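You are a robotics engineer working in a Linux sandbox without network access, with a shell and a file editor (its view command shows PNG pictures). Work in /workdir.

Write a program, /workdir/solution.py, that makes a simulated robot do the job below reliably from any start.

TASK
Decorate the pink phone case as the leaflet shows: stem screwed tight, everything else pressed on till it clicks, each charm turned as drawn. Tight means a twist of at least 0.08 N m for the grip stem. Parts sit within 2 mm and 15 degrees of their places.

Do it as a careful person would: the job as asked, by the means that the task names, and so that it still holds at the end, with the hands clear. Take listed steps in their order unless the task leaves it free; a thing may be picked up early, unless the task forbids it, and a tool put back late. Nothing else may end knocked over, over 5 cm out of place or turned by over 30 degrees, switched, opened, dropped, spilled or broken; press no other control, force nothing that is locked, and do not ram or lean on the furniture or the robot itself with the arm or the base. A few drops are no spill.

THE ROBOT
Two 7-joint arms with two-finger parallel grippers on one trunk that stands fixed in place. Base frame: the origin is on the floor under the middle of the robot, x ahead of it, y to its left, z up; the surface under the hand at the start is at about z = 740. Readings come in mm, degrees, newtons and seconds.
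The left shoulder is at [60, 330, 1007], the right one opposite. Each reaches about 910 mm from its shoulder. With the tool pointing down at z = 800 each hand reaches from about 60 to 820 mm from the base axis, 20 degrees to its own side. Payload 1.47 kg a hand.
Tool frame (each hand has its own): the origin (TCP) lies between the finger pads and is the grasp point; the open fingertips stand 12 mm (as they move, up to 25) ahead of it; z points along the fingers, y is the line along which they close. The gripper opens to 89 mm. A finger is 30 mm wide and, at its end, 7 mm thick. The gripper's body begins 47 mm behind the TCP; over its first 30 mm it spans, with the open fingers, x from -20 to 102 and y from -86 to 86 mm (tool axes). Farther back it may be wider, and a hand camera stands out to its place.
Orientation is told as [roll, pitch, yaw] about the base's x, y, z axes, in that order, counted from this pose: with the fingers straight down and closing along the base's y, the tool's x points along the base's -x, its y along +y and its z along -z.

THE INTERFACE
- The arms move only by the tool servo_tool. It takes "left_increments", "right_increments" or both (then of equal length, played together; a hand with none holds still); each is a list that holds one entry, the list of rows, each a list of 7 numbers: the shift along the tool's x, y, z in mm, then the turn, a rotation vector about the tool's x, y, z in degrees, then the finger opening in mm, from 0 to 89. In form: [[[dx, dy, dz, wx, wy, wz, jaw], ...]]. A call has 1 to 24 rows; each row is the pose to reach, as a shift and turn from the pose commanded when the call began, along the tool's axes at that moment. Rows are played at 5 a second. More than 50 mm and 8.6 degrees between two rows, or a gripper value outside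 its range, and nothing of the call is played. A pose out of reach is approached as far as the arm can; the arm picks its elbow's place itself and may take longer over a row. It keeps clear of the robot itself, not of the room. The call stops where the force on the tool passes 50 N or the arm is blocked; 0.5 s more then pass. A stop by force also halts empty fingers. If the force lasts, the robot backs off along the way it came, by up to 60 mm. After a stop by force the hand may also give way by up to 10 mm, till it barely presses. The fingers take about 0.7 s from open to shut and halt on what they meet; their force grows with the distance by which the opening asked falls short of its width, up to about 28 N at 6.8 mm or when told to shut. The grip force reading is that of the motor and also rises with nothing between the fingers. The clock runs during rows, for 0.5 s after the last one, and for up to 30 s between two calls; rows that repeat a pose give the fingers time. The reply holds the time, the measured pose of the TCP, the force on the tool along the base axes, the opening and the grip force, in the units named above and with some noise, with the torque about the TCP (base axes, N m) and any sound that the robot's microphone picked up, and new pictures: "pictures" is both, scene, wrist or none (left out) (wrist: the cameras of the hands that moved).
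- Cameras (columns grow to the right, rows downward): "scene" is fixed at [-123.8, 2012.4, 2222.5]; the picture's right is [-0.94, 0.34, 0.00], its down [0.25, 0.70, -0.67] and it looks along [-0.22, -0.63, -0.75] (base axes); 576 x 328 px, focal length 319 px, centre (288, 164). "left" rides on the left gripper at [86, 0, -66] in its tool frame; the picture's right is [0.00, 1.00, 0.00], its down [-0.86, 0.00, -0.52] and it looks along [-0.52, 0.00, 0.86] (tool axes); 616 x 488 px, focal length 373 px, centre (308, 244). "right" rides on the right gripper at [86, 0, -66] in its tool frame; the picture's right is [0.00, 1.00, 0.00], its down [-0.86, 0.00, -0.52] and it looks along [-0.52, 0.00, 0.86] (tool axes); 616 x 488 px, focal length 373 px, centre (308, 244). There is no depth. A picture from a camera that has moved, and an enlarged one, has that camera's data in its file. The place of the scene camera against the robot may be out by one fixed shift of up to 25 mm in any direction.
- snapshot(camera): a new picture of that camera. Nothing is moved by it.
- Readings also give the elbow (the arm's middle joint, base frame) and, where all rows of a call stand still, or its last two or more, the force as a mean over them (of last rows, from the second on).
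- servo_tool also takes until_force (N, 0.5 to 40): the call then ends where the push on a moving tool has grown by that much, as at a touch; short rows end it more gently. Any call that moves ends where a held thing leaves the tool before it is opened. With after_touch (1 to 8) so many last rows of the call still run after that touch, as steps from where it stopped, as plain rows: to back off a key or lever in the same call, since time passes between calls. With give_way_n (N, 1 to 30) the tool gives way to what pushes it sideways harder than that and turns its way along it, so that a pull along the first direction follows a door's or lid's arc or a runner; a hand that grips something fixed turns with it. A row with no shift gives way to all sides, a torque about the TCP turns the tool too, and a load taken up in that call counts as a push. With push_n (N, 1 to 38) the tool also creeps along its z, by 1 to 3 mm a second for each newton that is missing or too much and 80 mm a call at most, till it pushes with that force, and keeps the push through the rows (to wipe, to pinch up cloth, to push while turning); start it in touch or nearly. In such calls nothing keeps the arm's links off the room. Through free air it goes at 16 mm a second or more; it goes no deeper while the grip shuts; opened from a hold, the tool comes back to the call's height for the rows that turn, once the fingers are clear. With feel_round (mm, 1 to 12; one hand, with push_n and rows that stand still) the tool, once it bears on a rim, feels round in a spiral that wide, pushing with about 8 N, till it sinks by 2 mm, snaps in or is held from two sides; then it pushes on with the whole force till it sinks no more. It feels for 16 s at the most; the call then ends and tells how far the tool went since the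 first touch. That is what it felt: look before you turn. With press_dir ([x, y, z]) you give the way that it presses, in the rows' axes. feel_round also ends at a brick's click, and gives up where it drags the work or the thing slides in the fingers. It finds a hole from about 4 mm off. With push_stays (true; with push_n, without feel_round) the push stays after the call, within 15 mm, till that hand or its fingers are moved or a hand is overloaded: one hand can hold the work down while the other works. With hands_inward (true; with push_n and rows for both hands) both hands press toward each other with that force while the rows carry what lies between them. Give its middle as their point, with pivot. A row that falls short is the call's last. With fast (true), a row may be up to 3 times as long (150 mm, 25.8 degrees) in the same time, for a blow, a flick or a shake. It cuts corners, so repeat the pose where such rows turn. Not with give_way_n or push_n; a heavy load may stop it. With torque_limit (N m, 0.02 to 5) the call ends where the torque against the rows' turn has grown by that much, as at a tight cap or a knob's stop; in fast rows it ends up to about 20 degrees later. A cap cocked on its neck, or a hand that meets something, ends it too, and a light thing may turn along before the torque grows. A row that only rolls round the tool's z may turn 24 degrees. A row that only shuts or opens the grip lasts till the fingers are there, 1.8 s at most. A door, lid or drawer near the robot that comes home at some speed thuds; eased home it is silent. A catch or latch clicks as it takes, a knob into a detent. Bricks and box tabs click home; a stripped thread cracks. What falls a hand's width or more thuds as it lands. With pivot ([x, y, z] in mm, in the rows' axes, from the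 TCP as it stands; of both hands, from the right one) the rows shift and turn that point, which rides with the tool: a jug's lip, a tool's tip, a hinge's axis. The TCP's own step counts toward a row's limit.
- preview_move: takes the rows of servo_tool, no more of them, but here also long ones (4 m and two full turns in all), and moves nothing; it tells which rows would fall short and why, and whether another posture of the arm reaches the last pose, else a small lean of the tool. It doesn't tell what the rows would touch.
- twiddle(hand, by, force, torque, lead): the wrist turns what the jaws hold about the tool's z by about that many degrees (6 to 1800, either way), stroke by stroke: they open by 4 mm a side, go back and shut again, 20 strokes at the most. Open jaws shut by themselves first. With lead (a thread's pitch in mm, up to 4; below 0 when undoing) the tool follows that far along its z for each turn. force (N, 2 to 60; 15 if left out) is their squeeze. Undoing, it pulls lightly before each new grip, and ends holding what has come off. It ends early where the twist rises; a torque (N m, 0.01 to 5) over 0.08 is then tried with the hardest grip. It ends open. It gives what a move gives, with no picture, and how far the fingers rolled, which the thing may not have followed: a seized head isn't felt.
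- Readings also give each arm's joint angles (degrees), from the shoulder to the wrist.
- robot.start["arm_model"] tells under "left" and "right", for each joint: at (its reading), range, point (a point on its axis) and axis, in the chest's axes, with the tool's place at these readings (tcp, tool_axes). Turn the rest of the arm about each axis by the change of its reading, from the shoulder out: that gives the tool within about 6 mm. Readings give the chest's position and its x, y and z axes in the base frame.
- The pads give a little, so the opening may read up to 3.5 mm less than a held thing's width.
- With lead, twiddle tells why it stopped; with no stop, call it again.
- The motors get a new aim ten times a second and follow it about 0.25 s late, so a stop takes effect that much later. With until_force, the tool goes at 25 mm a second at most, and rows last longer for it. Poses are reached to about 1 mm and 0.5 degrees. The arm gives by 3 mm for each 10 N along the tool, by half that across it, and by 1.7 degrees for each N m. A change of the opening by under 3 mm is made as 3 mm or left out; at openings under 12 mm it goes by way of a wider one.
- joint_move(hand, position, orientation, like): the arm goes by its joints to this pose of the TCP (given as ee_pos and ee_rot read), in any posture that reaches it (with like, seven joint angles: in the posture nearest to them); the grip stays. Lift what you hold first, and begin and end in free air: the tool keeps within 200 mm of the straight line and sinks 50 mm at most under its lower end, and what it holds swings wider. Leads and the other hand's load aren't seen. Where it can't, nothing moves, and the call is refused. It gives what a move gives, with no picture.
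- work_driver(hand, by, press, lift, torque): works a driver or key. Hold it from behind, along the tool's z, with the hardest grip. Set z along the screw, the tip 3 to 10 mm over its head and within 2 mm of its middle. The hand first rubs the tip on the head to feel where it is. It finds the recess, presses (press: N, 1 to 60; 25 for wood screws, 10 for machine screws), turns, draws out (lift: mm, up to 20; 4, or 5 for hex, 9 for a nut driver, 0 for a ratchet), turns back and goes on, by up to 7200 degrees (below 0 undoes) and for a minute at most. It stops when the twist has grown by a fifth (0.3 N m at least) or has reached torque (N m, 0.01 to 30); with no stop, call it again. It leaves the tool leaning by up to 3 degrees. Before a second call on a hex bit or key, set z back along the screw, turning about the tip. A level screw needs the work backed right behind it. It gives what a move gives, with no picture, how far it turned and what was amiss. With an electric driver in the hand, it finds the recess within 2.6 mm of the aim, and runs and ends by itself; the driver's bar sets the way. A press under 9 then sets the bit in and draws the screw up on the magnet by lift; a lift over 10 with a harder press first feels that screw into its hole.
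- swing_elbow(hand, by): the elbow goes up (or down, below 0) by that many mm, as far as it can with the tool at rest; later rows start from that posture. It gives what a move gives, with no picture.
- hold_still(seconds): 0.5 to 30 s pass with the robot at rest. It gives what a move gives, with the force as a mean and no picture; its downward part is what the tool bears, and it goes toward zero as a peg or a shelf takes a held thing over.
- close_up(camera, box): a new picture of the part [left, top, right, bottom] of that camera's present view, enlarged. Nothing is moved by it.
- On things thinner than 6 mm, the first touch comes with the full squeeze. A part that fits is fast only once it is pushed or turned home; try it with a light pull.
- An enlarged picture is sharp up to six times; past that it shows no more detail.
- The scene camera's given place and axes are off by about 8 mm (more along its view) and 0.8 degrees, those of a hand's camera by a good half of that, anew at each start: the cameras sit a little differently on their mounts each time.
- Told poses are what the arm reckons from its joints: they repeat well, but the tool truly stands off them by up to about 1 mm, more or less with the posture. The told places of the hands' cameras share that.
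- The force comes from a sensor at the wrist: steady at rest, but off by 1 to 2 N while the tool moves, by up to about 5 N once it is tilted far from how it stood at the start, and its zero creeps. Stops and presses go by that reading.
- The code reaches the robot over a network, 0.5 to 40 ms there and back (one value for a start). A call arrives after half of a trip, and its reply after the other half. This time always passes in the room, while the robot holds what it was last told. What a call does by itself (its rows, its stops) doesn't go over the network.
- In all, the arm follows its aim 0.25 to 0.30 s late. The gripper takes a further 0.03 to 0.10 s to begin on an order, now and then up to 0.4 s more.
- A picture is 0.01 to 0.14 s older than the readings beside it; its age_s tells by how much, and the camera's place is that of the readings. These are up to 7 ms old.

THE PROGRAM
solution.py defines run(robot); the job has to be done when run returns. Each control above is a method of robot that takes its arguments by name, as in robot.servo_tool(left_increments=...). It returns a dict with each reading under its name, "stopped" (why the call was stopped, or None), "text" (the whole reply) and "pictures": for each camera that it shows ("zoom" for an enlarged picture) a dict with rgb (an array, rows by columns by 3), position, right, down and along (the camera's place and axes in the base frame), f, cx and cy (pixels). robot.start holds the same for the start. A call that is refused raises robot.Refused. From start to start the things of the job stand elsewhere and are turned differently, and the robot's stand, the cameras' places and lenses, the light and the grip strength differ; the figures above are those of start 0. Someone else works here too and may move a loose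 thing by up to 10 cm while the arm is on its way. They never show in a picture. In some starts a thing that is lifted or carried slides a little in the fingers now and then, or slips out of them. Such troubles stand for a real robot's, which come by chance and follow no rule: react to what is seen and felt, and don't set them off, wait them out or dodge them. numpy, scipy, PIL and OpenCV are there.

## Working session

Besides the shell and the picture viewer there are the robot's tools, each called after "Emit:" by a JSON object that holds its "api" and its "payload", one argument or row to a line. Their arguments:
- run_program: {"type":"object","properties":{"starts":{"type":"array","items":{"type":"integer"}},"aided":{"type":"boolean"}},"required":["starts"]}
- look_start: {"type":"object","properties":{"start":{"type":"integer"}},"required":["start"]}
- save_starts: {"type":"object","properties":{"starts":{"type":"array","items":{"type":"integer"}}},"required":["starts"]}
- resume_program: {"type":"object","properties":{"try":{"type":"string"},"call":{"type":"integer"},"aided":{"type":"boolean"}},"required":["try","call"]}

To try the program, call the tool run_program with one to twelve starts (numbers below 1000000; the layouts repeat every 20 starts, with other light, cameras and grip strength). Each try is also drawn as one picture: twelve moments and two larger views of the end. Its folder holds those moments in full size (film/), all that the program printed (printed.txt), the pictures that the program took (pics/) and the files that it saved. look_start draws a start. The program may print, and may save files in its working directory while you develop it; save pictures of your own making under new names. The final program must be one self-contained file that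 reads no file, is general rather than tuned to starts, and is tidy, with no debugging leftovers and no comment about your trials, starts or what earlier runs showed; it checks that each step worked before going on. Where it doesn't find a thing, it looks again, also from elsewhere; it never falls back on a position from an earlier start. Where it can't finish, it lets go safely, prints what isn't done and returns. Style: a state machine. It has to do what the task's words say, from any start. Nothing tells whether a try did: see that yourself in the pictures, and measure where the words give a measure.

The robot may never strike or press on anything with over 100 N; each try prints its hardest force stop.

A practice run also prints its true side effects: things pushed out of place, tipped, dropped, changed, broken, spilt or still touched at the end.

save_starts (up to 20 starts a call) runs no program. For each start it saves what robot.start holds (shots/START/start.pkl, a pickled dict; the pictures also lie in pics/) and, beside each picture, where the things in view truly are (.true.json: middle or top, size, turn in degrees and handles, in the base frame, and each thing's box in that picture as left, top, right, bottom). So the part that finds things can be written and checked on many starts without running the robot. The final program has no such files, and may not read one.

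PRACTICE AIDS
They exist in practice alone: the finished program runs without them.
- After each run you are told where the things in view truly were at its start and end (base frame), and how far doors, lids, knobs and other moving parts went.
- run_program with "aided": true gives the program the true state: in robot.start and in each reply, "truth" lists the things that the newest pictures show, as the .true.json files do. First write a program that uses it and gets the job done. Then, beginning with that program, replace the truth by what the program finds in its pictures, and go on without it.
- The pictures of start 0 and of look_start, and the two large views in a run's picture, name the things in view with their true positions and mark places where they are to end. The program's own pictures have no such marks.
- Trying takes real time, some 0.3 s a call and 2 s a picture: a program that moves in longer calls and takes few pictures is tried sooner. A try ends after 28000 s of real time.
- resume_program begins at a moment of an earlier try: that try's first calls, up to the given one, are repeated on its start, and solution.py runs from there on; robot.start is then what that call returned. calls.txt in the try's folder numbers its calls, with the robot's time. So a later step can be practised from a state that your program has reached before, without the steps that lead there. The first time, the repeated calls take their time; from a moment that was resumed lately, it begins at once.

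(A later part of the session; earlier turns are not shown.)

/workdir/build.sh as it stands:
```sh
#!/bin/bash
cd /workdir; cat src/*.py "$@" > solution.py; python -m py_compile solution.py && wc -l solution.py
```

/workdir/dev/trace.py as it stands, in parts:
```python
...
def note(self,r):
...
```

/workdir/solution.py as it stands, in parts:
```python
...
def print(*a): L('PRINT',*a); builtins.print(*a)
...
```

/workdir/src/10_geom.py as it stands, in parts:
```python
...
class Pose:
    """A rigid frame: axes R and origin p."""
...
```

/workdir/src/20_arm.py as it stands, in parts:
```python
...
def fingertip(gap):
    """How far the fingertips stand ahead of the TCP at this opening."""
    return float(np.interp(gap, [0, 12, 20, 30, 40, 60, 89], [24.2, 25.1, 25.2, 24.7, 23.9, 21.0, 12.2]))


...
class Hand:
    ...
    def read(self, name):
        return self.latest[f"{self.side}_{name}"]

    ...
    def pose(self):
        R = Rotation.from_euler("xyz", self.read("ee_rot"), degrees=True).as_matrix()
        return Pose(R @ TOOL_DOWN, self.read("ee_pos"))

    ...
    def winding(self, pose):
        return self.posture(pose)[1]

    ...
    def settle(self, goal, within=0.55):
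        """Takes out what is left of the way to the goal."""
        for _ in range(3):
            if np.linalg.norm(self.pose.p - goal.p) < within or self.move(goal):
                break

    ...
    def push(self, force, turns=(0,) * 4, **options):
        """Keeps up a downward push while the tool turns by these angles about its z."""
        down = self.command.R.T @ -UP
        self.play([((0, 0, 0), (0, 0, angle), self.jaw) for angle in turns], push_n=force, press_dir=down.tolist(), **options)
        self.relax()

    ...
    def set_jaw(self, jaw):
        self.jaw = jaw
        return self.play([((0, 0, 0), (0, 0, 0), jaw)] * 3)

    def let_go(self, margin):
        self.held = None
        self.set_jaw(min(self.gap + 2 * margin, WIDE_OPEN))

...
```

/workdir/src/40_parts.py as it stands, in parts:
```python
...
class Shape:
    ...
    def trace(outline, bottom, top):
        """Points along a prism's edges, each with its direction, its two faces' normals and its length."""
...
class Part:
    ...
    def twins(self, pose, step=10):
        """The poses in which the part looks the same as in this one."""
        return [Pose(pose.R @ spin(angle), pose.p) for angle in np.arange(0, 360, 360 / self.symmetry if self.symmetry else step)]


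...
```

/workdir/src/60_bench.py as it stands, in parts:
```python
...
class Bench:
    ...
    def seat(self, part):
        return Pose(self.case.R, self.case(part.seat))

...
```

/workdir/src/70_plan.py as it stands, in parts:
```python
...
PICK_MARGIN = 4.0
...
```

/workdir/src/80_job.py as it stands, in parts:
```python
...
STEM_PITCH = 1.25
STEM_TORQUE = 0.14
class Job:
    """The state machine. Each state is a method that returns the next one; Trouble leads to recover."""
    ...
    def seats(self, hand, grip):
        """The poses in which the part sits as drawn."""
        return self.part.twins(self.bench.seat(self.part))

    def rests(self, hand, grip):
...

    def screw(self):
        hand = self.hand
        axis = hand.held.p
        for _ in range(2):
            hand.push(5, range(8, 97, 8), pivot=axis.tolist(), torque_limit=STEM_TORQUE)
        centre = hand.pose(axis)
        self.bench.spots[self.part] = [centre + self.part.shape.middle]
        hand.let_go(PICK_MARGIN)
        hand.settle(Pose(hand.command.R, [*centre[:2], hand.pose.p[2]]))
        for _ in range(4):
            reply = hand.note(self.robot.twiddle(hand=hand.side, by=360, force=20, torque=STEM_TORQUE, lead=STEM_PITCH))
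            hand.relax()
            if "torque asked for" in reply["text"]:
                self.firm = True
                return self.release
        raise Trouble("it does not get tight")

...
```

```bash
cd /workdir && python - <<'EOF'
import re
p='src/80_job.py'; s=open(p).read()
s=s.replace('''        """The poses in which the part sits as drawn."""
        return self.part.twins(self.bench.seat(self.part))
''','''        """The poses in which the part sits as drawn; for the stem, those that leave the wrist room to start its thread."""
        seats = self.part.twins(self.bench.seat(self.part))
        return [seat for seat in seats if self.part.name != "stem" or hand.winding(seat @ grip.tool) > 230]
''')
s=s.replace('''    def screw(self):
        hand = self.hand
        axis = hand.held.p
        for _ in range(2):
            hand.push(5, range(8, 97, 8), pivot=axis.tolist(), torque_limit=STEM_TORQUE)
        centre = hand.pose(axis)
        self.bench.spots[self.part] = [centre + self.part.shape.middle]
        hand.let_go(PICK_MARGIN)
        hand.settle(Pose(hand.command.R, [*centre[:2], hand.pose.p[2]]))
        for _ in range(4):
            reply = hand.note(self.robot.twiddle(hand=hand.side, by=360, force=20, torque=STEM_TORQUE, lead=STEM_PITCH))
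''','''    def screw(self):
        """Starts the thread under a light push, then turns the stem stroke by stroke till it is tight."""
        hand, grip = self.hand, self.plan.grip
        axis = hand.held.p
        for _ in range(2):
            hand.push(5, range(8, 97, 8), pivot=axis.tolist(), torque_limit=STEM_TORQUE)
        centre = hand.pose(axis)
        self.bench.spots[self.part] = [centre + self.part.shape.middle]
        hand.held = None
        for _ in range(6):
            hand.set_jaw(grip.opening)
            hand.settle(Pose(hand.command.R, [*centre[:2], hand.case.p[2] + 3.5 + fingertip(grip.width)]))
            reply = hand.note(self.robot.twiddle(hand=hand.side, by=240, force=20, torque=STEM_TORQUE, lead=STEM_PITCH))
''')
open(p,'w').write(s)
EOF
cat > dev/stemonly.py <<'EOF'

# ---- dev: stop after the stem
_acc=Job.accept
def accept(self):
    _acc(self); return self.finish
Job.accept=accept
EOF
./build.sh dev/trace.py dev/stemonly.py
```

```text
1793 solution.py
```

Emit:
{"api": "run_program", "payload": {
  "starts": [207,204,200,203,218,219,209,212],
  "aided": true
}}

```text
start 207: the program ran to its end; ended at 180 s after 93 calls; force stops 0; side effects: none; picture: runs/050_start207/film.png
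truly, at the start (base frame, mm): star charm middle [505.0, 232.0, 758.0], turned 107.0 degrees; round charm middle [548.0, 220.0, 754.0], turned -90.0 degrees; triangle charm middle [509.0, -125.0, 758.0], turned 12.0 degrees; square charm middle [448.0, 220.0, 754.0], turned -60.0 degrees; heart charm middle [473.0, -130.0, 754.0], turned -50.0 degrees; diamond charm middle [548.0, -80.0, 754.0], turned -120.0 degrees; hexagon charm middle [523.0, 270.0, 754.0], turned -75.0 degrees; camera guard middle [338.0, 57.0, 744.0], turned -76.0 degrees; grip stem middle [448.0, -80.0, 759.0], turned -90.0 degrees; grip disc middle [341.0, -66.0, 745.0], turned -142.0 degrees; oval charm middle [473.0, 270.0, 754.0], turned -65.0 degrees; charm case middle [488.0, 70.0, 762.0], turned -90.0 degrees; pentagon charm middle [499.0, -80.0, 754.0], turned -65.0 degrees; leaflet middle [720.0, 152.0, 873.0], turned -95.0 degrees
truly, at the end (base frame, mm): star charm middle [505.0, 232.0, 758.0], turned 107.0 degrees; round charm middle [548.0, 220.0, 754.0], turned -90.0 degrees; triangle charm middle [509.0, -125.0, 758.0], turned 12.0 degrees; square charm middle [448.0, 220.0, 754.0], turned -60.0 degrees; heart charm middle [473.0, -130.0, 754.0], turned -50.0 degrees; diamond charm middle [548.0, -80.0, 754.0], turned -120.0 degrees; hexagon charm middle [523.0, 270.0, 754.0], turned -75.0 degrees; camera guard middle [338.0, 57.0, 744.0], turned -76.0 degrees; grip stem middle [484.0, 70.0, 776.0], turned 109.0 degrees; grip disc middle [341.0, -66.0, 745.0], turned -142.0 degrees; oval charm middle [473.0, 270.0, 754.0], turned -65.0 degrees; pocket power bank middle [623.0, 595.0, 771.0], turned -90.0 degrees; charm case middle [488.0, 70.0, 762.0], turned -89.0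 degrees; pentagon charm middle [499.0, -80.0, 754.0], turned -65.0 degrees
Not done: guard, round, star, heart, square, triangle, hexagon, diamond, disc

start 204: the program ran to its end; ended at 181 s after 86 calls; force stops 0; side effects: none; picture: runs/050_start204/film.png
truly, at the start (base frame, mm): star charm middle [639.0, 265.0, 758.0], turned -80.0 degrees; round charm middle [698.0, 270.0, 754.0], turned -90.0 degrees; triangle charm middle [675.0, -81.0, 754.0], turned -115.0 degrees; square charm middle [598.0, 270.0, 754.0], turned -60.0 degrees; heart charm middle [623.0, -80.0, 754.0], turned -50.0 degrees; diamond charm middle [698.0, -30.0, 754.0], turned -120.0 degrees; hexagon charm middle [673.0, 320.0, 754.0], turned -75.0 degrees; camera guard middle [594.0, 409.0, 744.0], turned -2.0 degrees; grip stem middle [598.0, -30.0, 759.0], turned -90.0 degrees; grip disc middle [475.0, -169.0, 745.0], turned 162.0 degrees; oval charm middle [623.0, 320.0, 754.0], turned -65.0 degrees; pentagon charm middle [649.0, -30.0, 754.0], turned -65.0 degrees; charm case middle [638.0, 120.0, 762.0], turned -90.0 degrees; purple lead middle [538.0, 615.0, 742.0]
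truly, at the end (base frame, mm): star charm middle [639.0, 265.0, 758.0], turned -80.0 degrees; round charm middle [698.0, 270.0, 754.0], turned -90.0 degrees; square charm middle [598.0, 270.0, 754.0], turned -60.0 degrees; hexagon charm middle [673.0, 320.0, 754.0], turned -75.0 degrees; grip stem middle [634.0, 120.0, 776.0], turned 106.0 degrees; grip disc middle [475.0, -169.0, 745.0], turned 162.0 degrees; oval charm middle [623.0, 320.0, 754.0], turned -65.0 degrees; purple lead middle [538.0, 615.0, 742.0]
Not done: guard, round, star, heart, square, triangle, hexagon, diamond, disc

start 200: the program ran to its end; ended at 174 s after 84 calls; force stops 0; side effects: none; picture: runs/050_start200/film.png
truly, at the start (base frame, mm): star charm middle [499.0, 120.0, 754.0], turned -70.0 degrees; round charm middle [548.0, 120.0, 754.0], turned -90.0 degrees; triangle charm middle [525.0, -231.0, 754.0], turned -115.0 degrees; square charm middle [448.0, 120.0, 754.0], turned -60.0 degrees; heart charm middle [460.0, -225.0, 758.0], turned -121.0 degrees; diamond charm middle [548.0, -180.0, 754.0], turned -120.0 degrees; hexagon charm middle [553.0, 157.0, 758.0], turned -30.0 degrees; camera guard middle [676.0, 164.0, 744.0], turned -61.0 degrees; grip stem middle [448.0, -180.0, 759.0], turned -90.0 degrees; grip disc middle [419.0, -109.0, 745.0], turned -169.0 degrees; pentagon charm middle [499.0, -180.0, 754.0], turned -65.0 degrees; charm case middle [488.0, -30.0, 762.0], turned -90.0 degrees; oval charm middle [473.0, 170.0, 754.0], turned -65.0 degrees
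truly, at the end (base frame, mm): star charm middle [499.0, 120.0, 754.0], turned -70.0 degrees; round charm middle [548.0, 120.0, 754.0], turned -90.0 degrees; triangle charm middle [525.0, -231.0, 754.0], turned -115.0 degrees; square charm middle [448.0, 120.0, 754.0], turned -60.0 degrees; heart charm middle [460.0, -225.0, 758.0], turned -121.0 degrees; diamond charm middle [548.0, -180.0, 754.0], turned -120.0 degrees; hexagon charm middle [553.0, 157.0, 758.0], turned -30.0 degrees; camera guard middle [676.0, 164.0, 744.0], turned -61.0 degrees; grip stem middle [485.0, -30.0, 776.0], turned 93.0 degrees; grip disc middle [419.0, -109.0, 745.0], turned -169.0 degrees; purple lead middle [388.0, 465.0, 742.0]; pentagon charm middle [499.0, -180.0, 754.0], turned -65.0 degrees; pocket power bank middle [623.0, 495.0, 771.0], turned -90.0 degrees; pocket power bank middle [623.0, 550.0, 771.0], turned -90.0 degrees; pocket power bank middle [623.0, 605.0, 771.0], turned -90.0 degrees
Not done: guard, round, star, heart, square, triangle, hexagon, diamond, disc

start 203: the program ran to its end; ended at 209 s after 108 calls; force stops 0; side effects: none; picture: runs/050_start203/film.png
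truly, at the start (base frame, mm): star charm middle [449.0, 270.0, 754.0], turned -70.0 degrees; round charm middle [498.0, 270.0, 754.0], turned -90.0 degrees; triangle charm middle [495.0, -72.0, 758.0], turned 120.0 degrees; square charm middle [407.0, 274.0, 758.0], turned -105.0 degrees; heart charm middle [423.0, -80.0, 754.0], turned -50.0 degrees; diamond charm middle [498.0, -30.0, 754.0], turned -120.0 degrees; hexagon charm middle [473.0, 320.0, 754.0], turned -75.0 degrees; camera guard middle [271.0, -56.0, 744.0], turned 11.0 degrees; grip stem middle [398.0, -30.0, 759.0], turned -90.0 degrees; grip disc middle [269.0, 124.0, 745.0], turned 12.0 degrees; pentagon charm middle [449.0, -30.0, 754.0], turned -65.0 degrees; charm case middle [438.0, 120.0, 762.0], turned -90.0 degrees; oval charm middle [423.0, 320.0, 754.0], turned -65.0 degrees; leaflet middle [700.0, 157.0, 873.0], turned -72.0 degrees
truly, at the end (base frame, mm): star charm middle [449.0, 270.0, 754.0], turned -70.0 degrees; round charm middle [498.0, 270.0, 754.0], turned -90.0 degrees; triangle charm middle [495.0, -72.0, 758.0], turned 120.0 degrees; square charm middle [407.0, 274.0, 758.0], turned -105.0 degrees; heart charm middle [423.0, -80.0, 754.0], turned -50.0 degrees; diamond charm middle [498.0, -30.0, 754.0], turned -120.0 degrees; hexagon charm middle [473.0, 320.0, 754.0], turned -75.0 degrees; camera guard middle [271.0, -56.0, 744.0], turned 11.0 degrees; grip stem middle [434.0, 120.0, 776.0], turned 120.0 degrees; grip disc middle [269.0, 124.0, 745.0], turned 12.0 degrees; oval charm middle [423.0, 320.0, 754.0], turned -65.0 degrees; purple lead middle [338.0, 615.0, 742.0]; small purple plug middle [457.0, 591.0, 744.0], turned -90.0 degrees; large purple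 plug middle [458.0, 639.0, 744.0], turned -90.0 degrees; charm case middle [438.0, 120.0, 762.0], turned -89.0 degrees; pocket power bank middle [573.0, 645.0, 771.0], turned -90.0 degrees
Not done: guard, round, star, heart, square, triangle, hexagon, diamond, disc

start 218: the program ran to its end; ended at 172 s after 81 calls; force stops 0; side effects: none; picture: runs/050_start218/film.png
truly, at the start (base frame, mm): star charm middle [649.0, 120.0, 754.0], turned -70.0 degrees; round charm middle [700.0, 131.0, 758.0], turned -114.0 degrees; triangle charm middle [654.0, -220.0, 758.0], turned -176.0 degrees; square charm middle [607.0, 136.0, 758.0], turned 1.0 degrees; heart charm middle [607.0, -239.0, 758.0], turned 139.0 degrees; diamond charm middle [698.0, -180.0, 754.0], turned -120.0 degrees; hexagon charm middle [673.0, 170.0, 754.0], turned -75.0 degrees; camera guard middle [461.0, -15.0, 744.0], turned -80.0 degrees; grip stem middle [598.0, -180.0, 759.0], turned -90.0 degrees; grip disc middle [835.0, -184.0, 745.0], turned -162.0 degrees; oval charm middle [623.0, 170.0, 754.0], turned -65.0 degrees; charm case middle [638.0, -30.0, 762.0], turned -90.0 degrees; pentagon charm middle [649.0, -180.0, 754.0], turned -65.0 degrees; purple lead middle [538.0, 465.0, 742.0]
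truly, at the end (base frame, mm): star charm middle [649.0, 120.0, 754.0], turned -70.0 degrees; round charm middle [700.0, 131.0, 758.0], turned -114.0 degrees; square charm middle [607.0, 136.0, 758.0], turned 1.0 degrees; heart charm middle [607.0, -239.0, 758.0], turned 139.0 degrees; hexagon charm middle [673.0, 170.0, 754.0], turned -75.0 degrees; camera guard middle [461.0, -15.0, 744.0], turned -80.0 degrees; grip stem middle [634.0, -30.0, 776.0], turned 104.0 degrees; purple lead middle [538.0, 465.0, 742.0]
Not done: guard, round, star, heart, square, triangle, hexagon, diamond, disc

start 219: the program ran to its end; ended at 176 s after 85 calls; force stops 0; side effects: none; picture: runs/050_start219/film.png
truly, at the start (base frame, mm): star charm middle [583.0, 230.0, 758.0], turned 11.0 degrees; round charm middle [698.0, 220.0, 754.0], turned -90.0 degrees; triangle charm middle [675.0, -131.0, 754.0], turned -115.0 degrees; square charm middle [645.0, 229.0, 758.0], turned 27.0 degrees; heart charm middle [614.0, -123.0, 758.0], turned -108.0 degrees; diamond charm middle [709.0, -120.0, 758.0], turned -20.0 degrees; hexagon charm middle [704.0, 260.0, 758.0], turned -108.0 degrees; camera guard middle [474.0, 240.0, 744.0], turned 66.0 degrees; grip stem middle [598.0, -80.0, 759.0], turned -90.0 degrees; grip disc middle [758.0, -8.0, 745.0], turned 175.0 degrees; pentagon charm middle [649.0, -80.0, 754.0], turned -65.0 degrees; charm case middle [638.0, 70.0, 762.0], turned -90.0 degrees; oval charm middle [623.0, 270.0, 754.0], turned -65.0 degrees
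truly, at the end (base frame, mm): star charm middle [583.0, 230.0, 758.0], turned 11.0 degrees; square charm middle [645.0, 229.0, 758.0], turned 27.0 degrees; heart charm middle [614.0, -123.0, 758.0], turned -108.0 degrees; camera guard middle [474.0, 240.0, 744.0], turned 66.0 degrees; grip stem middle [634.0, 70.0, 776.0], turned 103.0 degrees
Not done: guard, round, star, heart, square, triangle, hexagon, diamond, disc

start 209: the program ran to its end; ended at 173 s after 84 calls; force stops 0; side effects: none; picture: runs/050_start209/film.png
truly, at the start (base frame, mm): star charm middle [599.0, 120.0, 754.0], turned -70.0 degrees; round charm middle [648.0, 120.0, 754.0], turned -90.0 degrees; triangle charm middle [624.0, -220.0, 758.0], turned -13.0 degrees; square charm middle [537.0, 182.0, 758.0], turned -149.0 degrees; heart charm middle [573.0, -230.0, 754.0], turned -50.0 degrees; diamond charm middle [648.0, -180.0, 754.0], turned -120.0 degrees; hexagon charm middle [651.0, 160.0, 758.0], turned -18.0 degrees; camera guard middle [538.0, 271.0, 744.0], turned -126.0 degrees; grip stem middle [548.0, -180.0, 759.0], turned -90.0 degrees; grip disc middle [646.0, -315.0, 745.0], turned -9.0 degrees; pentagon charm middle [599.0, -180.0, 754.0], turned -65.0 degrees; oval charm middle [573.0, 170.0, 754.0], turned -65.0 degrees; charm case middle [588.0, -30.0, 762.0], turned -90.0 degrees; purple lead middle [488.0, 465.0, 742.0]
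truly, at the end (base frame, mm): star charm middle [599.0, 120.0, 754.0], turned -70.0 degrees; grip stem middle [584.0, -30.0, 776.0], turned 108.0 degrees; purple lead middle [488.0, 465.0, 742.0]; pentagon charm middle [599.0, -180.0, 754.0], turned -65.0 degrees
Not done: guard, round, star, heart, square, triangle, hexagon, diamond, disc

start 212: the program ran to its end; ended at 183 s after 92 calls; force stops 0; side effects: none; picture: runs/050_start212/film.png
truly, at the start (base frame, mm): star charm middle [549.0, 120.0, 754.0], turned -70.0 degrees; round charm middle [598.0, 120.0, 754.0], turned -90.0 degrees; triangle charm middle [575.0, -231.0, 754.0], turned -115.0 degrees; square charm middle [498.0, 120.0, 754.0], turned -60.0 degrees; heart charm middle [529.0, -241.0, 758.0], turned -96.0 degrees; diamond charm middle [598.0, -180.0, 754.0], turned -120.0 degrees; hexagon charm middle [573.0, 170.0, 754.0], turned -75.0 degrees; camera guard middle [648.0, 64.0, 744.0], turned 137.0 degrees; grip stem middle [498.0, -180.0, 759.0], turned -90.0 degrees; grip disc middle [408.0, 91.0, 745.0], turned -177.0 degrees; pentagon charm middle [549.0, -180.0, 754.0], turned -65.0 degrees; oval charm middle [523.0, 170.0, 754.0], turned -65.0 degrees; charm case middle [538.0, -30.0, 762.0], turned -90.0 degrees
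truly, at the end (base frame, mm): star charm middle [549.0, 120.0, 754.0], turned -70.0 degrees; triangle charm middle [575.0, -231.0, 754.0], turned -115.0 degrees; square charm middle [498.0, 120.0, 754.0], turned -60.0 degrees; heart charm middle [529.0, -241.0, 758.0], turned -96.0 degrees; diamond charm middle [598.0, -180.0, 754.0], turned -120.0 degrees; hexagon charm middle [573.0, 170.0, 754.0], turned -75.0 degrees; camera guard middle [648.0, 64.0, 744.0], turned 137.0 degrees; grip stem middle [534.0, -30.0, 776.0], turned 105.0 degrees; grip disc middle [408.0, 91.0, 745.0], turned -177.0 degrees; oval charm middle [523.0, 170.0, 754.0], turned -65.0 degrees; pentagon charm middle [549.0, -180.0, 754.0], turned -65.0 degrees; pocket power bank middle [673.0, 495.0, 771.0], turned -90.0 degrees; pocket power bank middle [673.0, 550.0, 771.0], turned -90.0 degrees
Not done: guard, round, star, heart, square, triangle, hexagon, diamond, disc
```

```bash
cd /workdir && cat > tmp/scr.sh <<'EOF'
for f in runs/$1_start*/trace.txt; do echo "## $f"; awk '/== screw/{p=1} /== release/{p=0} p' $f | grep -E "#" | sed -E 's/stops so far: [^N]*N//; s/ +/ /g; s/stopped: the twist at the wrist rose to the torque asked for/TIGHT/; s/fingers rolled/R/; s/head pan[^]]*\]//' | awk '{printf "%s | ", $0} END {print ""}' | sed -E 's/[0-9.]+ #[0-9]+ [lr] //g; s/F \[[^]]*\] //g; s/(left|right) hand out of reach[^|]*/OOR /g; s/gap /g/g; s/strokes: /s/g' | cut -c1-1400; done
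EOF
bash tmp/scr.sh 050
```

```text
## runs/050_start200/trace.txt
 [484.9 -30.2 799.9] w159 E38 g25.2 |  [484.9 -30.2 800. ] w159 E38 g25.2 |  [484.8 -30.5 799.7] w63 E72 g25.2 |  [484.8 -30.5 799.7] w63 E72 g25.2 |  [484.8 -30.5 799.8] w63 E72 g33.2 |  [484.7 -30.5 797.4] w63 E71 g33.2 |  [485.1 -29.4 797.4] w63 E72 g33.2 |  [485.1 -29.4 797.4] w63 E72 g33.2 |  [483.8 -30.4 797.3] w2 E69 g38.1 R: 240.0 s2 |  [483.8 -30.4 797.3] w2 E70 g38.1 |  [483.8 -30.4 797.3] w2 E70 g33.2 |  [484.9 -29.6 797.3] w2 E69 g33.2 |  [483.2 -30.1 797.6] w122 E13 g38.1 R: 240.0 s3 |  [483.2 -30.1 797.5] w122 E13 g38.1 |  [483.2 -30.1 797.5] w122 E13 g33.2 |  [484.3 -30.2 797.5] w122 E14 g33.2 |  [484.3 -29.3 797.5] w122 E13 g33.2 |  [484.3 -29.3 797.6] w122 E13 g33.2 |  [484.4 -30.5 797.9] w127 E6 g38.5 R: 197.0 s4 TIGHT |  [484.4 -30.4 797.9] w127 E6 g38.5 | 
## runs/050_start203/trace.txt
 [433.8 118.9 798.8] w144 E42 g25.9 |  [433.8 119. 798.8] w144 E41 g25.9 |  [434. 119.1 798.7] w48 E71 g25.9 |  [434. 119. 798.8] w48 E71 g25.9 |  [434. 119. 798.8] w48 E71 g33.6 |  [433.8 118.8 797.7] w48 E71 g33.6 |  [434.9 119. 797.7] w48 E72 g33.6 |  [434.8 119. 797.6] w48 E72 g33.6 |  [434.2 120.3 797.7] w347 E82 g38.9 R: 240.0 s2 |  [434.2 120.3 797.7] w347 E82 g38.9 |  [434.2 120.3 797.7] w347 E82 g33.6 |  [434.5 119. 797.5] w347 E87 g33.6 |  [434.7 119.7 797.2] w107 E34 g38.9 R: 240.0 s3 |  [434.7 119.7 797.2] w107 E34 g38.9 |  [434.7 119.7 797.2] w107 E34 g33.6 |  [434.7 119.7 797.2] w107 E34 g33.6 |  [433.8 118.2 798.3] w107 E34 g33.6 |  [434.1 118.5 798. ] w107 E34 g33.6 |  [434.5 119.5 798.2] w112 E31 g38.4 R: 194.0 s4 TIGHT |  [434.5 119.5 798.2] w112 E31 g38.4 | 
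## runs/050_start204/trace.txt
 [634.1 119.4 799.8] w144 E76 g25.8 |  [634.1 119.4 799.8] w144 E76 g25.8 |  [633.2 119.6 799.5] w48 E113 g25.8 |  [633.2 119.7 799.5] w48 E113 g25.8 |  [633.2 119.6 799.5] w48 E113 g33.4 |  [633.4 120.5 797.4] w48 E113 g33.4 |  [634.5 120.2 797.2] w48 E112 g33.4 |  [633.1 120.1 796.9] w168 E43 g38.4 R: 240.0 s3 |  [633.1 120.1 796.9] w168 E43 g38.4 |  [633.1 120.2 796.9] w168 E43 g33.4 |  [634. 119.8 797.8] w168 E43 g33.4 |  [634.2 120. 796.7] w168 E42 g33.4 |  [634.2 119.8 797.7] w168 E43 g33.4 |  [633.2 120.5 798.1] w108 E61 g38.4 R: 240.0 s3 |  [633.2 120.5 798.1] w108 E61 g38.4 |  [633.2 120.5 798.1] w108 E61 g33.4 |  [633.9 120.5 796.7] w108 E61 g33.4 |  [634. 120.4 796.9] w108 E61 g33.4 |  [633.7 120. 797.7] w114 E52 g38.0 R: 189.0 s4 TIGHT |  [633.7 120. 797.7] w114 E52 g38.0 | 
## runs/050_start207/trace.txt
 [483.7 69.7 798.7] w196 E64 g26.0 |  [483.7 69.7 798.8] w196 E64 g26.0 |  [484. 69.9 798.5] w100 E105 g26.0 |  [484. 69.9 798.5] w100 E106 g26.0 |  [484. 69.9 798.5] w100 E106 g33.2 |  [483.9 70.1 797.4] w100 E105 g33.2 |  [483.4 70.5 797.3] w40 E116 g38.5 R: 240.0 s3 |  [483.4 70.4 797.3] w40 E116 g38.5 |  [483.4 70.5 797.3] w40 E116 g33.2 |  [483.4 70.5 797.3] w40 E116 g33.2 |  [484.3 69.9 797.3] w40 E117 g33.2 |  [483.9 70.9 796.9] w159 E49 g38.5 R: 240.0 s3 |  [483.9 70.9 796.9] w159 E49 g38.5 |  [483.9 70.9 796.9] w159 E49 g33.2 |  [484.3 69.5 797.9] w160 E49 g33.2 |  [484.2 69.6 797.9] w160 E49 g33.2 |  [483.5 69.8 797.7] w106 E63 g38.5 R: 195.0 s4 TIGHT |  [483.5 69.8 797.7] w106 E63 g38.5 | 
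## runs/050_start209/trace.txt
 [583. -29.7 797.8] w164 E35 g25.5 |  [583.1 -29.7 797.8] w164 E35 g25.5 |  [583.6 -28.8 797.7] w68 E75 g25.5 |  [583.5 -28.9 797.7] w68 E74 g25.5 |  [583.5 -28.9 797.7] w68 E74 g33.1 |  [583.6 -28.9 796.7] w68 E74 g33.1 |  [582.3 -30. 796.7] w8 E79 g38.4 R: 240.0 s2 |  [582.3 -30. 796.6] w8 E79 g38.4 |  [582.3 -30. 796.6] w8 E79 g33.1 |  [583.3 -29. 796.5] w7 E79 g33.1 |  [583.2 -29. 796.7] w7 E79 g33.1 |  [584.5 -30.1 796.5] w8 E79 g33.1 |  [584. -30.1 796.7] w127 E16 g38.4 R: 240.0 s3 |  [584. -30.1 796.7] w127 E16 g38.4 |  [584. -30.1 796.6] w127 E16 g33.4 |  [584. -29. 796.6] w127 E17 g33.4 |  [584.1 -29.5 797.3] w135 E7 g38.4 R: 196.0 s4 TIGHT |  [584.1 -29.5 797.4] w135 E7 g38.4 | 
## runs/050_start212/trace.txt
 [535.2 -29. 799.4] w142 E42 g25.1 |  [535.1 -29. 799.4] w142 E42 g25.1 |  [534.7 -29.3 799. ] w46 E81 g25.1 |  [534.7 -29.3 799. ] w46 E81 g25.1 |  [534.7 -29.3 799.1] w46 E81 g33.3 |  [534.9 -28.3 798. ] w46 E80 g33.3 |  [533. -29. 797.5] w166 E12 g38.0 R: 240.0 s3 |  [533. -29. 797.5] w166 E12 g38.0 |  [533. -29. 797.5] w166 E12 g33.3 |  [534.4 -29. 797.5] w166 E12 g33.3 |  [535.5 -28. 797.3] w166 E11 g33.3 |  [535.5 -28. 797.4] w166 E11 g33.3 |  [534.1 -28.7 797.1] w106 E28 g38.0 R: 240.0 s3 |  [534.1 -28.7 797. ] w106 E28 g38.0 |  [534.1 -28.7 797. ] w106 E28 g33.3 |  [535. -29. 797.9] w106 E28 g33.3 |  [535. -29. 797.9] w106 E28 g33.3 |  [535.1 -27.9 796.8] w106 E27 g33.3 |  [534.7 -28.9 796.9] w107 E20 g38.3 R: 194.0 s4 TIGHT |  [534.7 -28.8 796.9] w107 E20 g38.3 | 
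## runs/050_start218/trace.txt
 [634.1 -30.1 799.1] w206 E15 g25.2 |  [634.1 -30.1 799.1] w207 E15 g25.2 |  [634.2 -30.5 798.8] w110 E50 g25.2 |  [634.1 -30.5 798.8] w111 E50 g25.2 |  [634.1 -30.5 798.9] w111 E50 g33.2 |  [634.2 -30.5 796.9] w111 E50 g33.2 |  [633.2 -29.9 796.4] w50 E56 g38.0 R: 240.0 s3 |  [633.2 -29.9 796.4] w50 E56 g38.0 |  [633.3 -29.9 796.4] w50 E56 g33.2 |  [634.2 -30.3 796.5] w50 E57 g33.2 |  [633.7 -29.9 796. ] w170 E-1 g38.0 R: 240.0 s3 |  [633.7 -29.9 796. ] w170 E-1 g38.0 |  [633.7 -29.9 796. ] w170 E-1 g33.2 |  [633.8 -29.9 796.9] w170 E-1 g33.2 |  [634. -30.4 796.2] w116 E16 g38.0 R: 194.0 s4 TIGHT |  [634. -30.4 796.2] w116 E16 g38.0 | 
## runs/050_start219/trace.txt
 [635. 70.1 799.2] w149 E11 g25.9 |  [635. 70.1 799.2] w149 E10 g25.9 |  [634.7 69.7 798.9] w53 E32 g25.9 |  [634.5 69.6 799.1] w53 E32 g25.9 |  [634.5 69.6 799.2] w53 E32 g33.7 |  [634.1 70.6 797. ] w53 E32 g33.7 |  [634.2 70.4 797. ] w53 E32 g33.7 |  [634.5 69.2 797. ] w173 E-3 g38.9 R: 240.0 s3 |  [634.5 69.2 797. ] w173 E-3 g38.9 |  [634.5 69.2 797. ] w173 E-3 g33.7 |  [634.1 70.3 797. ] w173 E-3 g33.7 |  [634. 69.9 797.1] w113 E10 g38.9 R: 240.0 s3 |  [634. 69.9 797.1] w113 E10 g38.9 |  [634. 69.9 797.1] w113 E10 g33.7 |  [634. 69.9 797.1] w113 E10 g33.7 |  [634.9 70.1 798.1] w113 E10 g33.7 |  [634.1 69.4 796.6] w113 E9 g33.7 |  [634.1 70.4 797.4] w118 E6 g38.3 R: 194.0 s4 TIGHT |  [634.1 70.4 797.5] w118 E6 g38.3 | 
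```

```bash
cd /workdir && ./build.sh && awk 'length>120' solution.py | wc -l; awk 'length>130' solution.py | wc -l; python -m pyflakes solution.py 2>&1 | head; python - <<'EOF'
import ast,re,collections
s=open('/workdir/solution.py').read(); t=ast.parse(s)
words=collections.Counter(re.findall(r'\w+',s))
for n in ast.walk(t):
    if isinstance(n,(ast.FunctionDef,ast.ClassDef)) and words[n.name]<2: print('unused def',n.name)
    if isinstance(n,ast.Attribute) and isinstance(n.ctx,ast.Store):
        if not any(isinstance(m,ast.Attribute) and m.attr==n.attr and isinstance(m.ctx,ast.Load) for m in ast.walk(t)): print('unused attr',n.attr)
for n in t.body:
    if isinstance(n,ast.Assign):
        for x in ast.walk(n.targets[0]):
            if isinstance(x,ast.Name) and words[x.id]<2: print('unused const',x.id)
for f in ast.walk(t):
    if isinstance(f,ast.FunctionDef):
        st={x.id for x in ast.walk(f) if isinstance(x,ast.Name) and isinstance(x.ctx,ast.Store)}|{a.arg for a in f.args.args}
        ld={x.id for x in ast.walk(f) if isinstance(x,ast.Name) and isinstance(x.ctx,ast.Load)}
        u=st-ld-{'_','self'}
        if u: print('unused local',f.name,u)
EOF
awk 'length>120{print FILENAME": "FNR": "length}' src/*.py | wc -l; cat dev/lib.py; cat dev/replay.py
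```

```text
1718 solution.py
33
5
python3.13: No module named pyflakes
unused def __matmul__
unused local patches {'count'}
unused local rests {'hand'}
unused local offers {'grip'}
33
import pickle,glob,time,sys
for _f in sorted(glob.glob('/workdir/src/*.py')): exec(compile(open(_f).read(),_f,'exec'))
np.set_printoptions(suppress=True,linewidth=200,precision=2)
def V(d,mount=CAMERA_MOUNT): return View(d,Pose(d['R'],d['p']),mount)
def mont(ims,cols,w=308):
    ims=[cv2.resize(i,(w,int(w*488/616)),interpolation=cv2.INTER_AREA) for i in ims]
    while len(ims)%cols: ims.append(ims[0]*0)
    return np.vstack([np.hstack(ims[i:i+cols]) for i in range(0,len(ims),cols)])
def save(im,name='a'): cv2.imwrite(f'/workdir/tmp/{name}.png',np.ascontiguousarray(im[...,::-1]))
PARTS={p.name:p for p in leaflet_parts()}
TN={'stem':'grip stem','guard':'camera guard','disc':'grip disc'}
tn=lambda n: TN.get(n,n+' charm')
def overlay(view,part,pose,txt='',im=None):
    im=np.clip(view.rgb*1.3,0,255).astype(np.uint8) if im is None else im
    if pose is not None:
        pts,ac,ln,outer=part.shape.visible(pose.inverse(view.camera.p))
        for u,o in zip(view.project(pose(pts)),outer): cv2.circle(im,tuple(int(x*16) for x in u),36,(0,255,0) if o else (255,0,255),-1,16,4)
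    cv2.putText(im,txt,(5,30),0,0.9,(255,255,255),2); return im
import json,os
def load(fn,gains=(1,1,1)):
    j=json.load(open(fn[:-4]+'.json')); rgb=cv2.imread(fn)[...,::-1]
    cam=Pose(np.array([j['right'],j['down'],j['along']]).T,j['position'])
    return View(dict(rgb=rgb,f=j['f'],cx=j['cx'],cy=j['cy']),cam@CAMERA_MOUNT.inverse,CAMERA_MOUNT,gains)
def gains_of(fn):
    w=load(fn); o=outlines(pink_pixels(w))[0]; m=cv2.fillPoly(np.zeros(w.rgb.shape[:2],np.uint8),[o],1)>0
    return np.float32(CASE_PINK/np.median(w.rgb[m&pink_pixels(w)],axis=0))
exec(open('/workdir/dev/lib.py').read())
S=pickle.load(open('tmp/set.pkl','rb')); g=lambda s,k: float(re.search(k+r' (\S+)',s['line'])[1])
def sights(s):
    part=PARTS[s['part']]; out=[]
    for f,R,p,mR,mp,G in s['views']:
        v=load(f,G); v.camera=v.tool@Pose(mR,mp); out.append(Sight(v,part,s['p']))
    return part,out
def go(s):
    part,ss=sights(s); t=time.time(); f=locate(part,ss)
    print(s['run'][5:],s['call'],s['part'],len(ss),'T',s['T'],'was %.0f %.0f'%(s['tilt'],g(s,'score')),'now',f and '%.0f score %.0f out %.2f amiss %.2f %s'%(f.pose.tilt,f.score,f.outline,f.amiss,f.good),'%.1fs'%(time.time()-t),'' if f and abs(f.pose.tilt-s['T'])<12 else '<<<<',flush=True)
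if __name__=='__main__':
    for s in S:
        if np.linalg.norm(s['err'])<12 and eval(sys.argv[1]): go(s)
```

```bash
cd /workdir && awk 'length>120{print FILENAME":"FNR":"length": "$0}' src/*.py
```

```text
src/20_arm.py:112:127:             droop = FOREARM_CRANK + math.acos(min(1.0, (length ** 2 + FOREARM ** 2 - UPPER_ARM ** 2) / (2 * length * FOREARM)))
src/20_arm.py:188:127:         self.note(self.robot.joint_move(hand=self.side, position=pose.p.tolist(), orientation=orientation.tolist(), like=like))
src/20_arm.py:215:126:         self.play([((0, 0, 0), (0, 0, angle), self.jaw) for angle in turns], push_n=force, press_dir=down.tolist(), **options)
src/40_parts.py:89:125:         self.name, self.shape, self.symmetry, self.grips, self.stub, self.colour = name, shape, symmetry, grips, stub, colour
src/40_parts.py:99:130:         return [Pose(pose.R @ spin(angle), pose.p) for angle in np.arange(0, 360, 360 / self.symmetry if self.symmetry else step)]
src/40_parts.py:114:128:     guard = Shape([(rounded_box(31, 61, 6), 0, 5), *rails], [(polygon(7.6, 28, centre=(0, y)), 0, 5) for y in (-17.9, 0, 17.9)])
src/50_fit.py:58:123:         worth = np.sqrt(stats[1:, cv2.CC_STAT_AREA]) / (1 + (np.linalg.norm(centres[1:] - expected, axis=1) / radius) ** 2)
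src/50_fit.py:88:135:         support *= np.where(outer[:, None], np.minimum(1, 0.1 + 1.2 * border), 0.75 + 0.25 * np.minimum(belief[:, :-8], belief[:, 8:]))
src/50_fit.py:129:133:             found, length, wrong, area = found + lengths @ (support * outer), length + lengths @ outer, wrong + amiss, area + covered
src/50_fit.py:138:122:             points, across, offsets, support, lengths, outer = sight.match(shape, self.pose.shifted(self.slack[k]), reach)
src/50_fit.py:141:124:             rows[:, :3], rows[:, 3:6], rows[:, 6 + 3 * k:9 + 3 * k] = np.cross(points - self.pose.p, across), across, across
src/50_fit.py:146:125:             for at, miss, spread in ((slice(0, 3), np.radians(turn_of(expected.R @ self.pose.R.T)), np.radians(spreads[:3])),
src/50_fit.py:158:131:     axes = [(tilt, swing(UP, spin(way) @ turn([tilt, 0, 0]) @ UP)) for tilt in (0, 12, 25, 40, 57, 74, 90, 107, 125, 143, 162, 180)
src/50_fit.py:160:122:     spins = np.array([spin(angle) for angle in np.arange(0, 360 / part.symmetry, step)] if part.symmetry else [np.eye(3)])
src/60_bench.py:14:130:         self.normals = np.vstack([np.c_[polygon(1.0, 12, heading(axes[:, 0])), np.zeros(12)], UP, UP if slope is None else slope])
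src/60_bench.py:69:125:     count, labels, stats, centres = cv2.connectedComponentsWithStats(cv2.morphologyEx(mask, cv2.MORPH_OPEN, np.ones((2, 2))))
src/60_bench.py:94:125:         blocks = [leaflet_block(view, outline, self.table) for view in views for outline in paper_outlines(view, self.table)]
src/60_bench.py:100:128:         points = np.array([view.on_level(pixels, z) for z in np.arange(self.table + LEAFLET_EDGE_HEIGHT, view.camera.p[2], 40)])
src/60_bench.py:176:123:         return abs(wrap(heading(pose.R[:, 0]) - heading(self.case.R[:, 0]), 360 / part.symmetry)) if part.symmetry else 0.0
src/70_plan.py:44:125:         self.tool, self.width, self.give, self.opening, self.stance, self.on_peg = tool, width, give, opening, stance, on_peg
src/70_plan.py:50:128:     """Pads that close along y on these points: the point between them, their distance, and how far their contacts are askew."""
src/70_plan.py:55:126:     return np.array([middle[0], (across.min() + across.max()) / 2, middle[2]]), np.ptp(across), math.hypot(askew[0], askew[2])
src/70_plan.py:62:124:                      for k, (closing, spread) in enumerate(part.grips) for flip in ((0, 180) if part.symmetry % 2 else (0,))
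src/70_plan.py:63:125:                      for pitch in ((0,) if part.name == "stem" else pitches) for shift in SHIFTS if abs(shift) + spread <= 10
src/70_plan.py:83:123:     """The ways to take a part however it lies, as (cost, grip). Firm ones that can put it down more handily come first."""
src/70_plan.py:96:126:                 choices += [(cost + outcome + 0.01 * math.hypot(*put) + 0.015 * shift ** 2 + 15 * (abs(shift) > 12), R, width,
src/70_plan.py:116:121:     """A hand, its grip, the part's poses where it is taken and where it is brought, and the state that follows there."""
src/80_job.py:124:124:         holes = spot_holes(view, case, 5, [name for name in HOLES if name not in (part.name for part in self.bench.seated)])
src/80_job.py:131:138:                 return np.r_[((np.cross(UP, places - aim) * math.radians(x[2]) + (x[0], x[1], 0) - shifts) / spreads).ravel(), x[2] / 0.4]
src/80_job.py:207:130:                         cost = np.linalg.norm(hand.shoulder - spot) + distance + 4 * abs(lean - 6) + 0.5 * abs(winding - favoured)
src/80_job.py:208:127:                         choices.append((cost, hand, yaw, sorted(poses, key=lambda pose: np.linalg.norm(pose.p - hand.pose.p))))
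src/80_job.py:253:123:         """The poses in which the part sits as drawn; for the stem, those that leave the wrist room to start its thread."""
src/80_job.py:480:137:         fit = max((Fit(part, [sight], seat.shifted((x, y, 0)), prior) for x, y in [(0, 0), *polygon(2.5, 4)]), key=lambda fit: fit.score)
```

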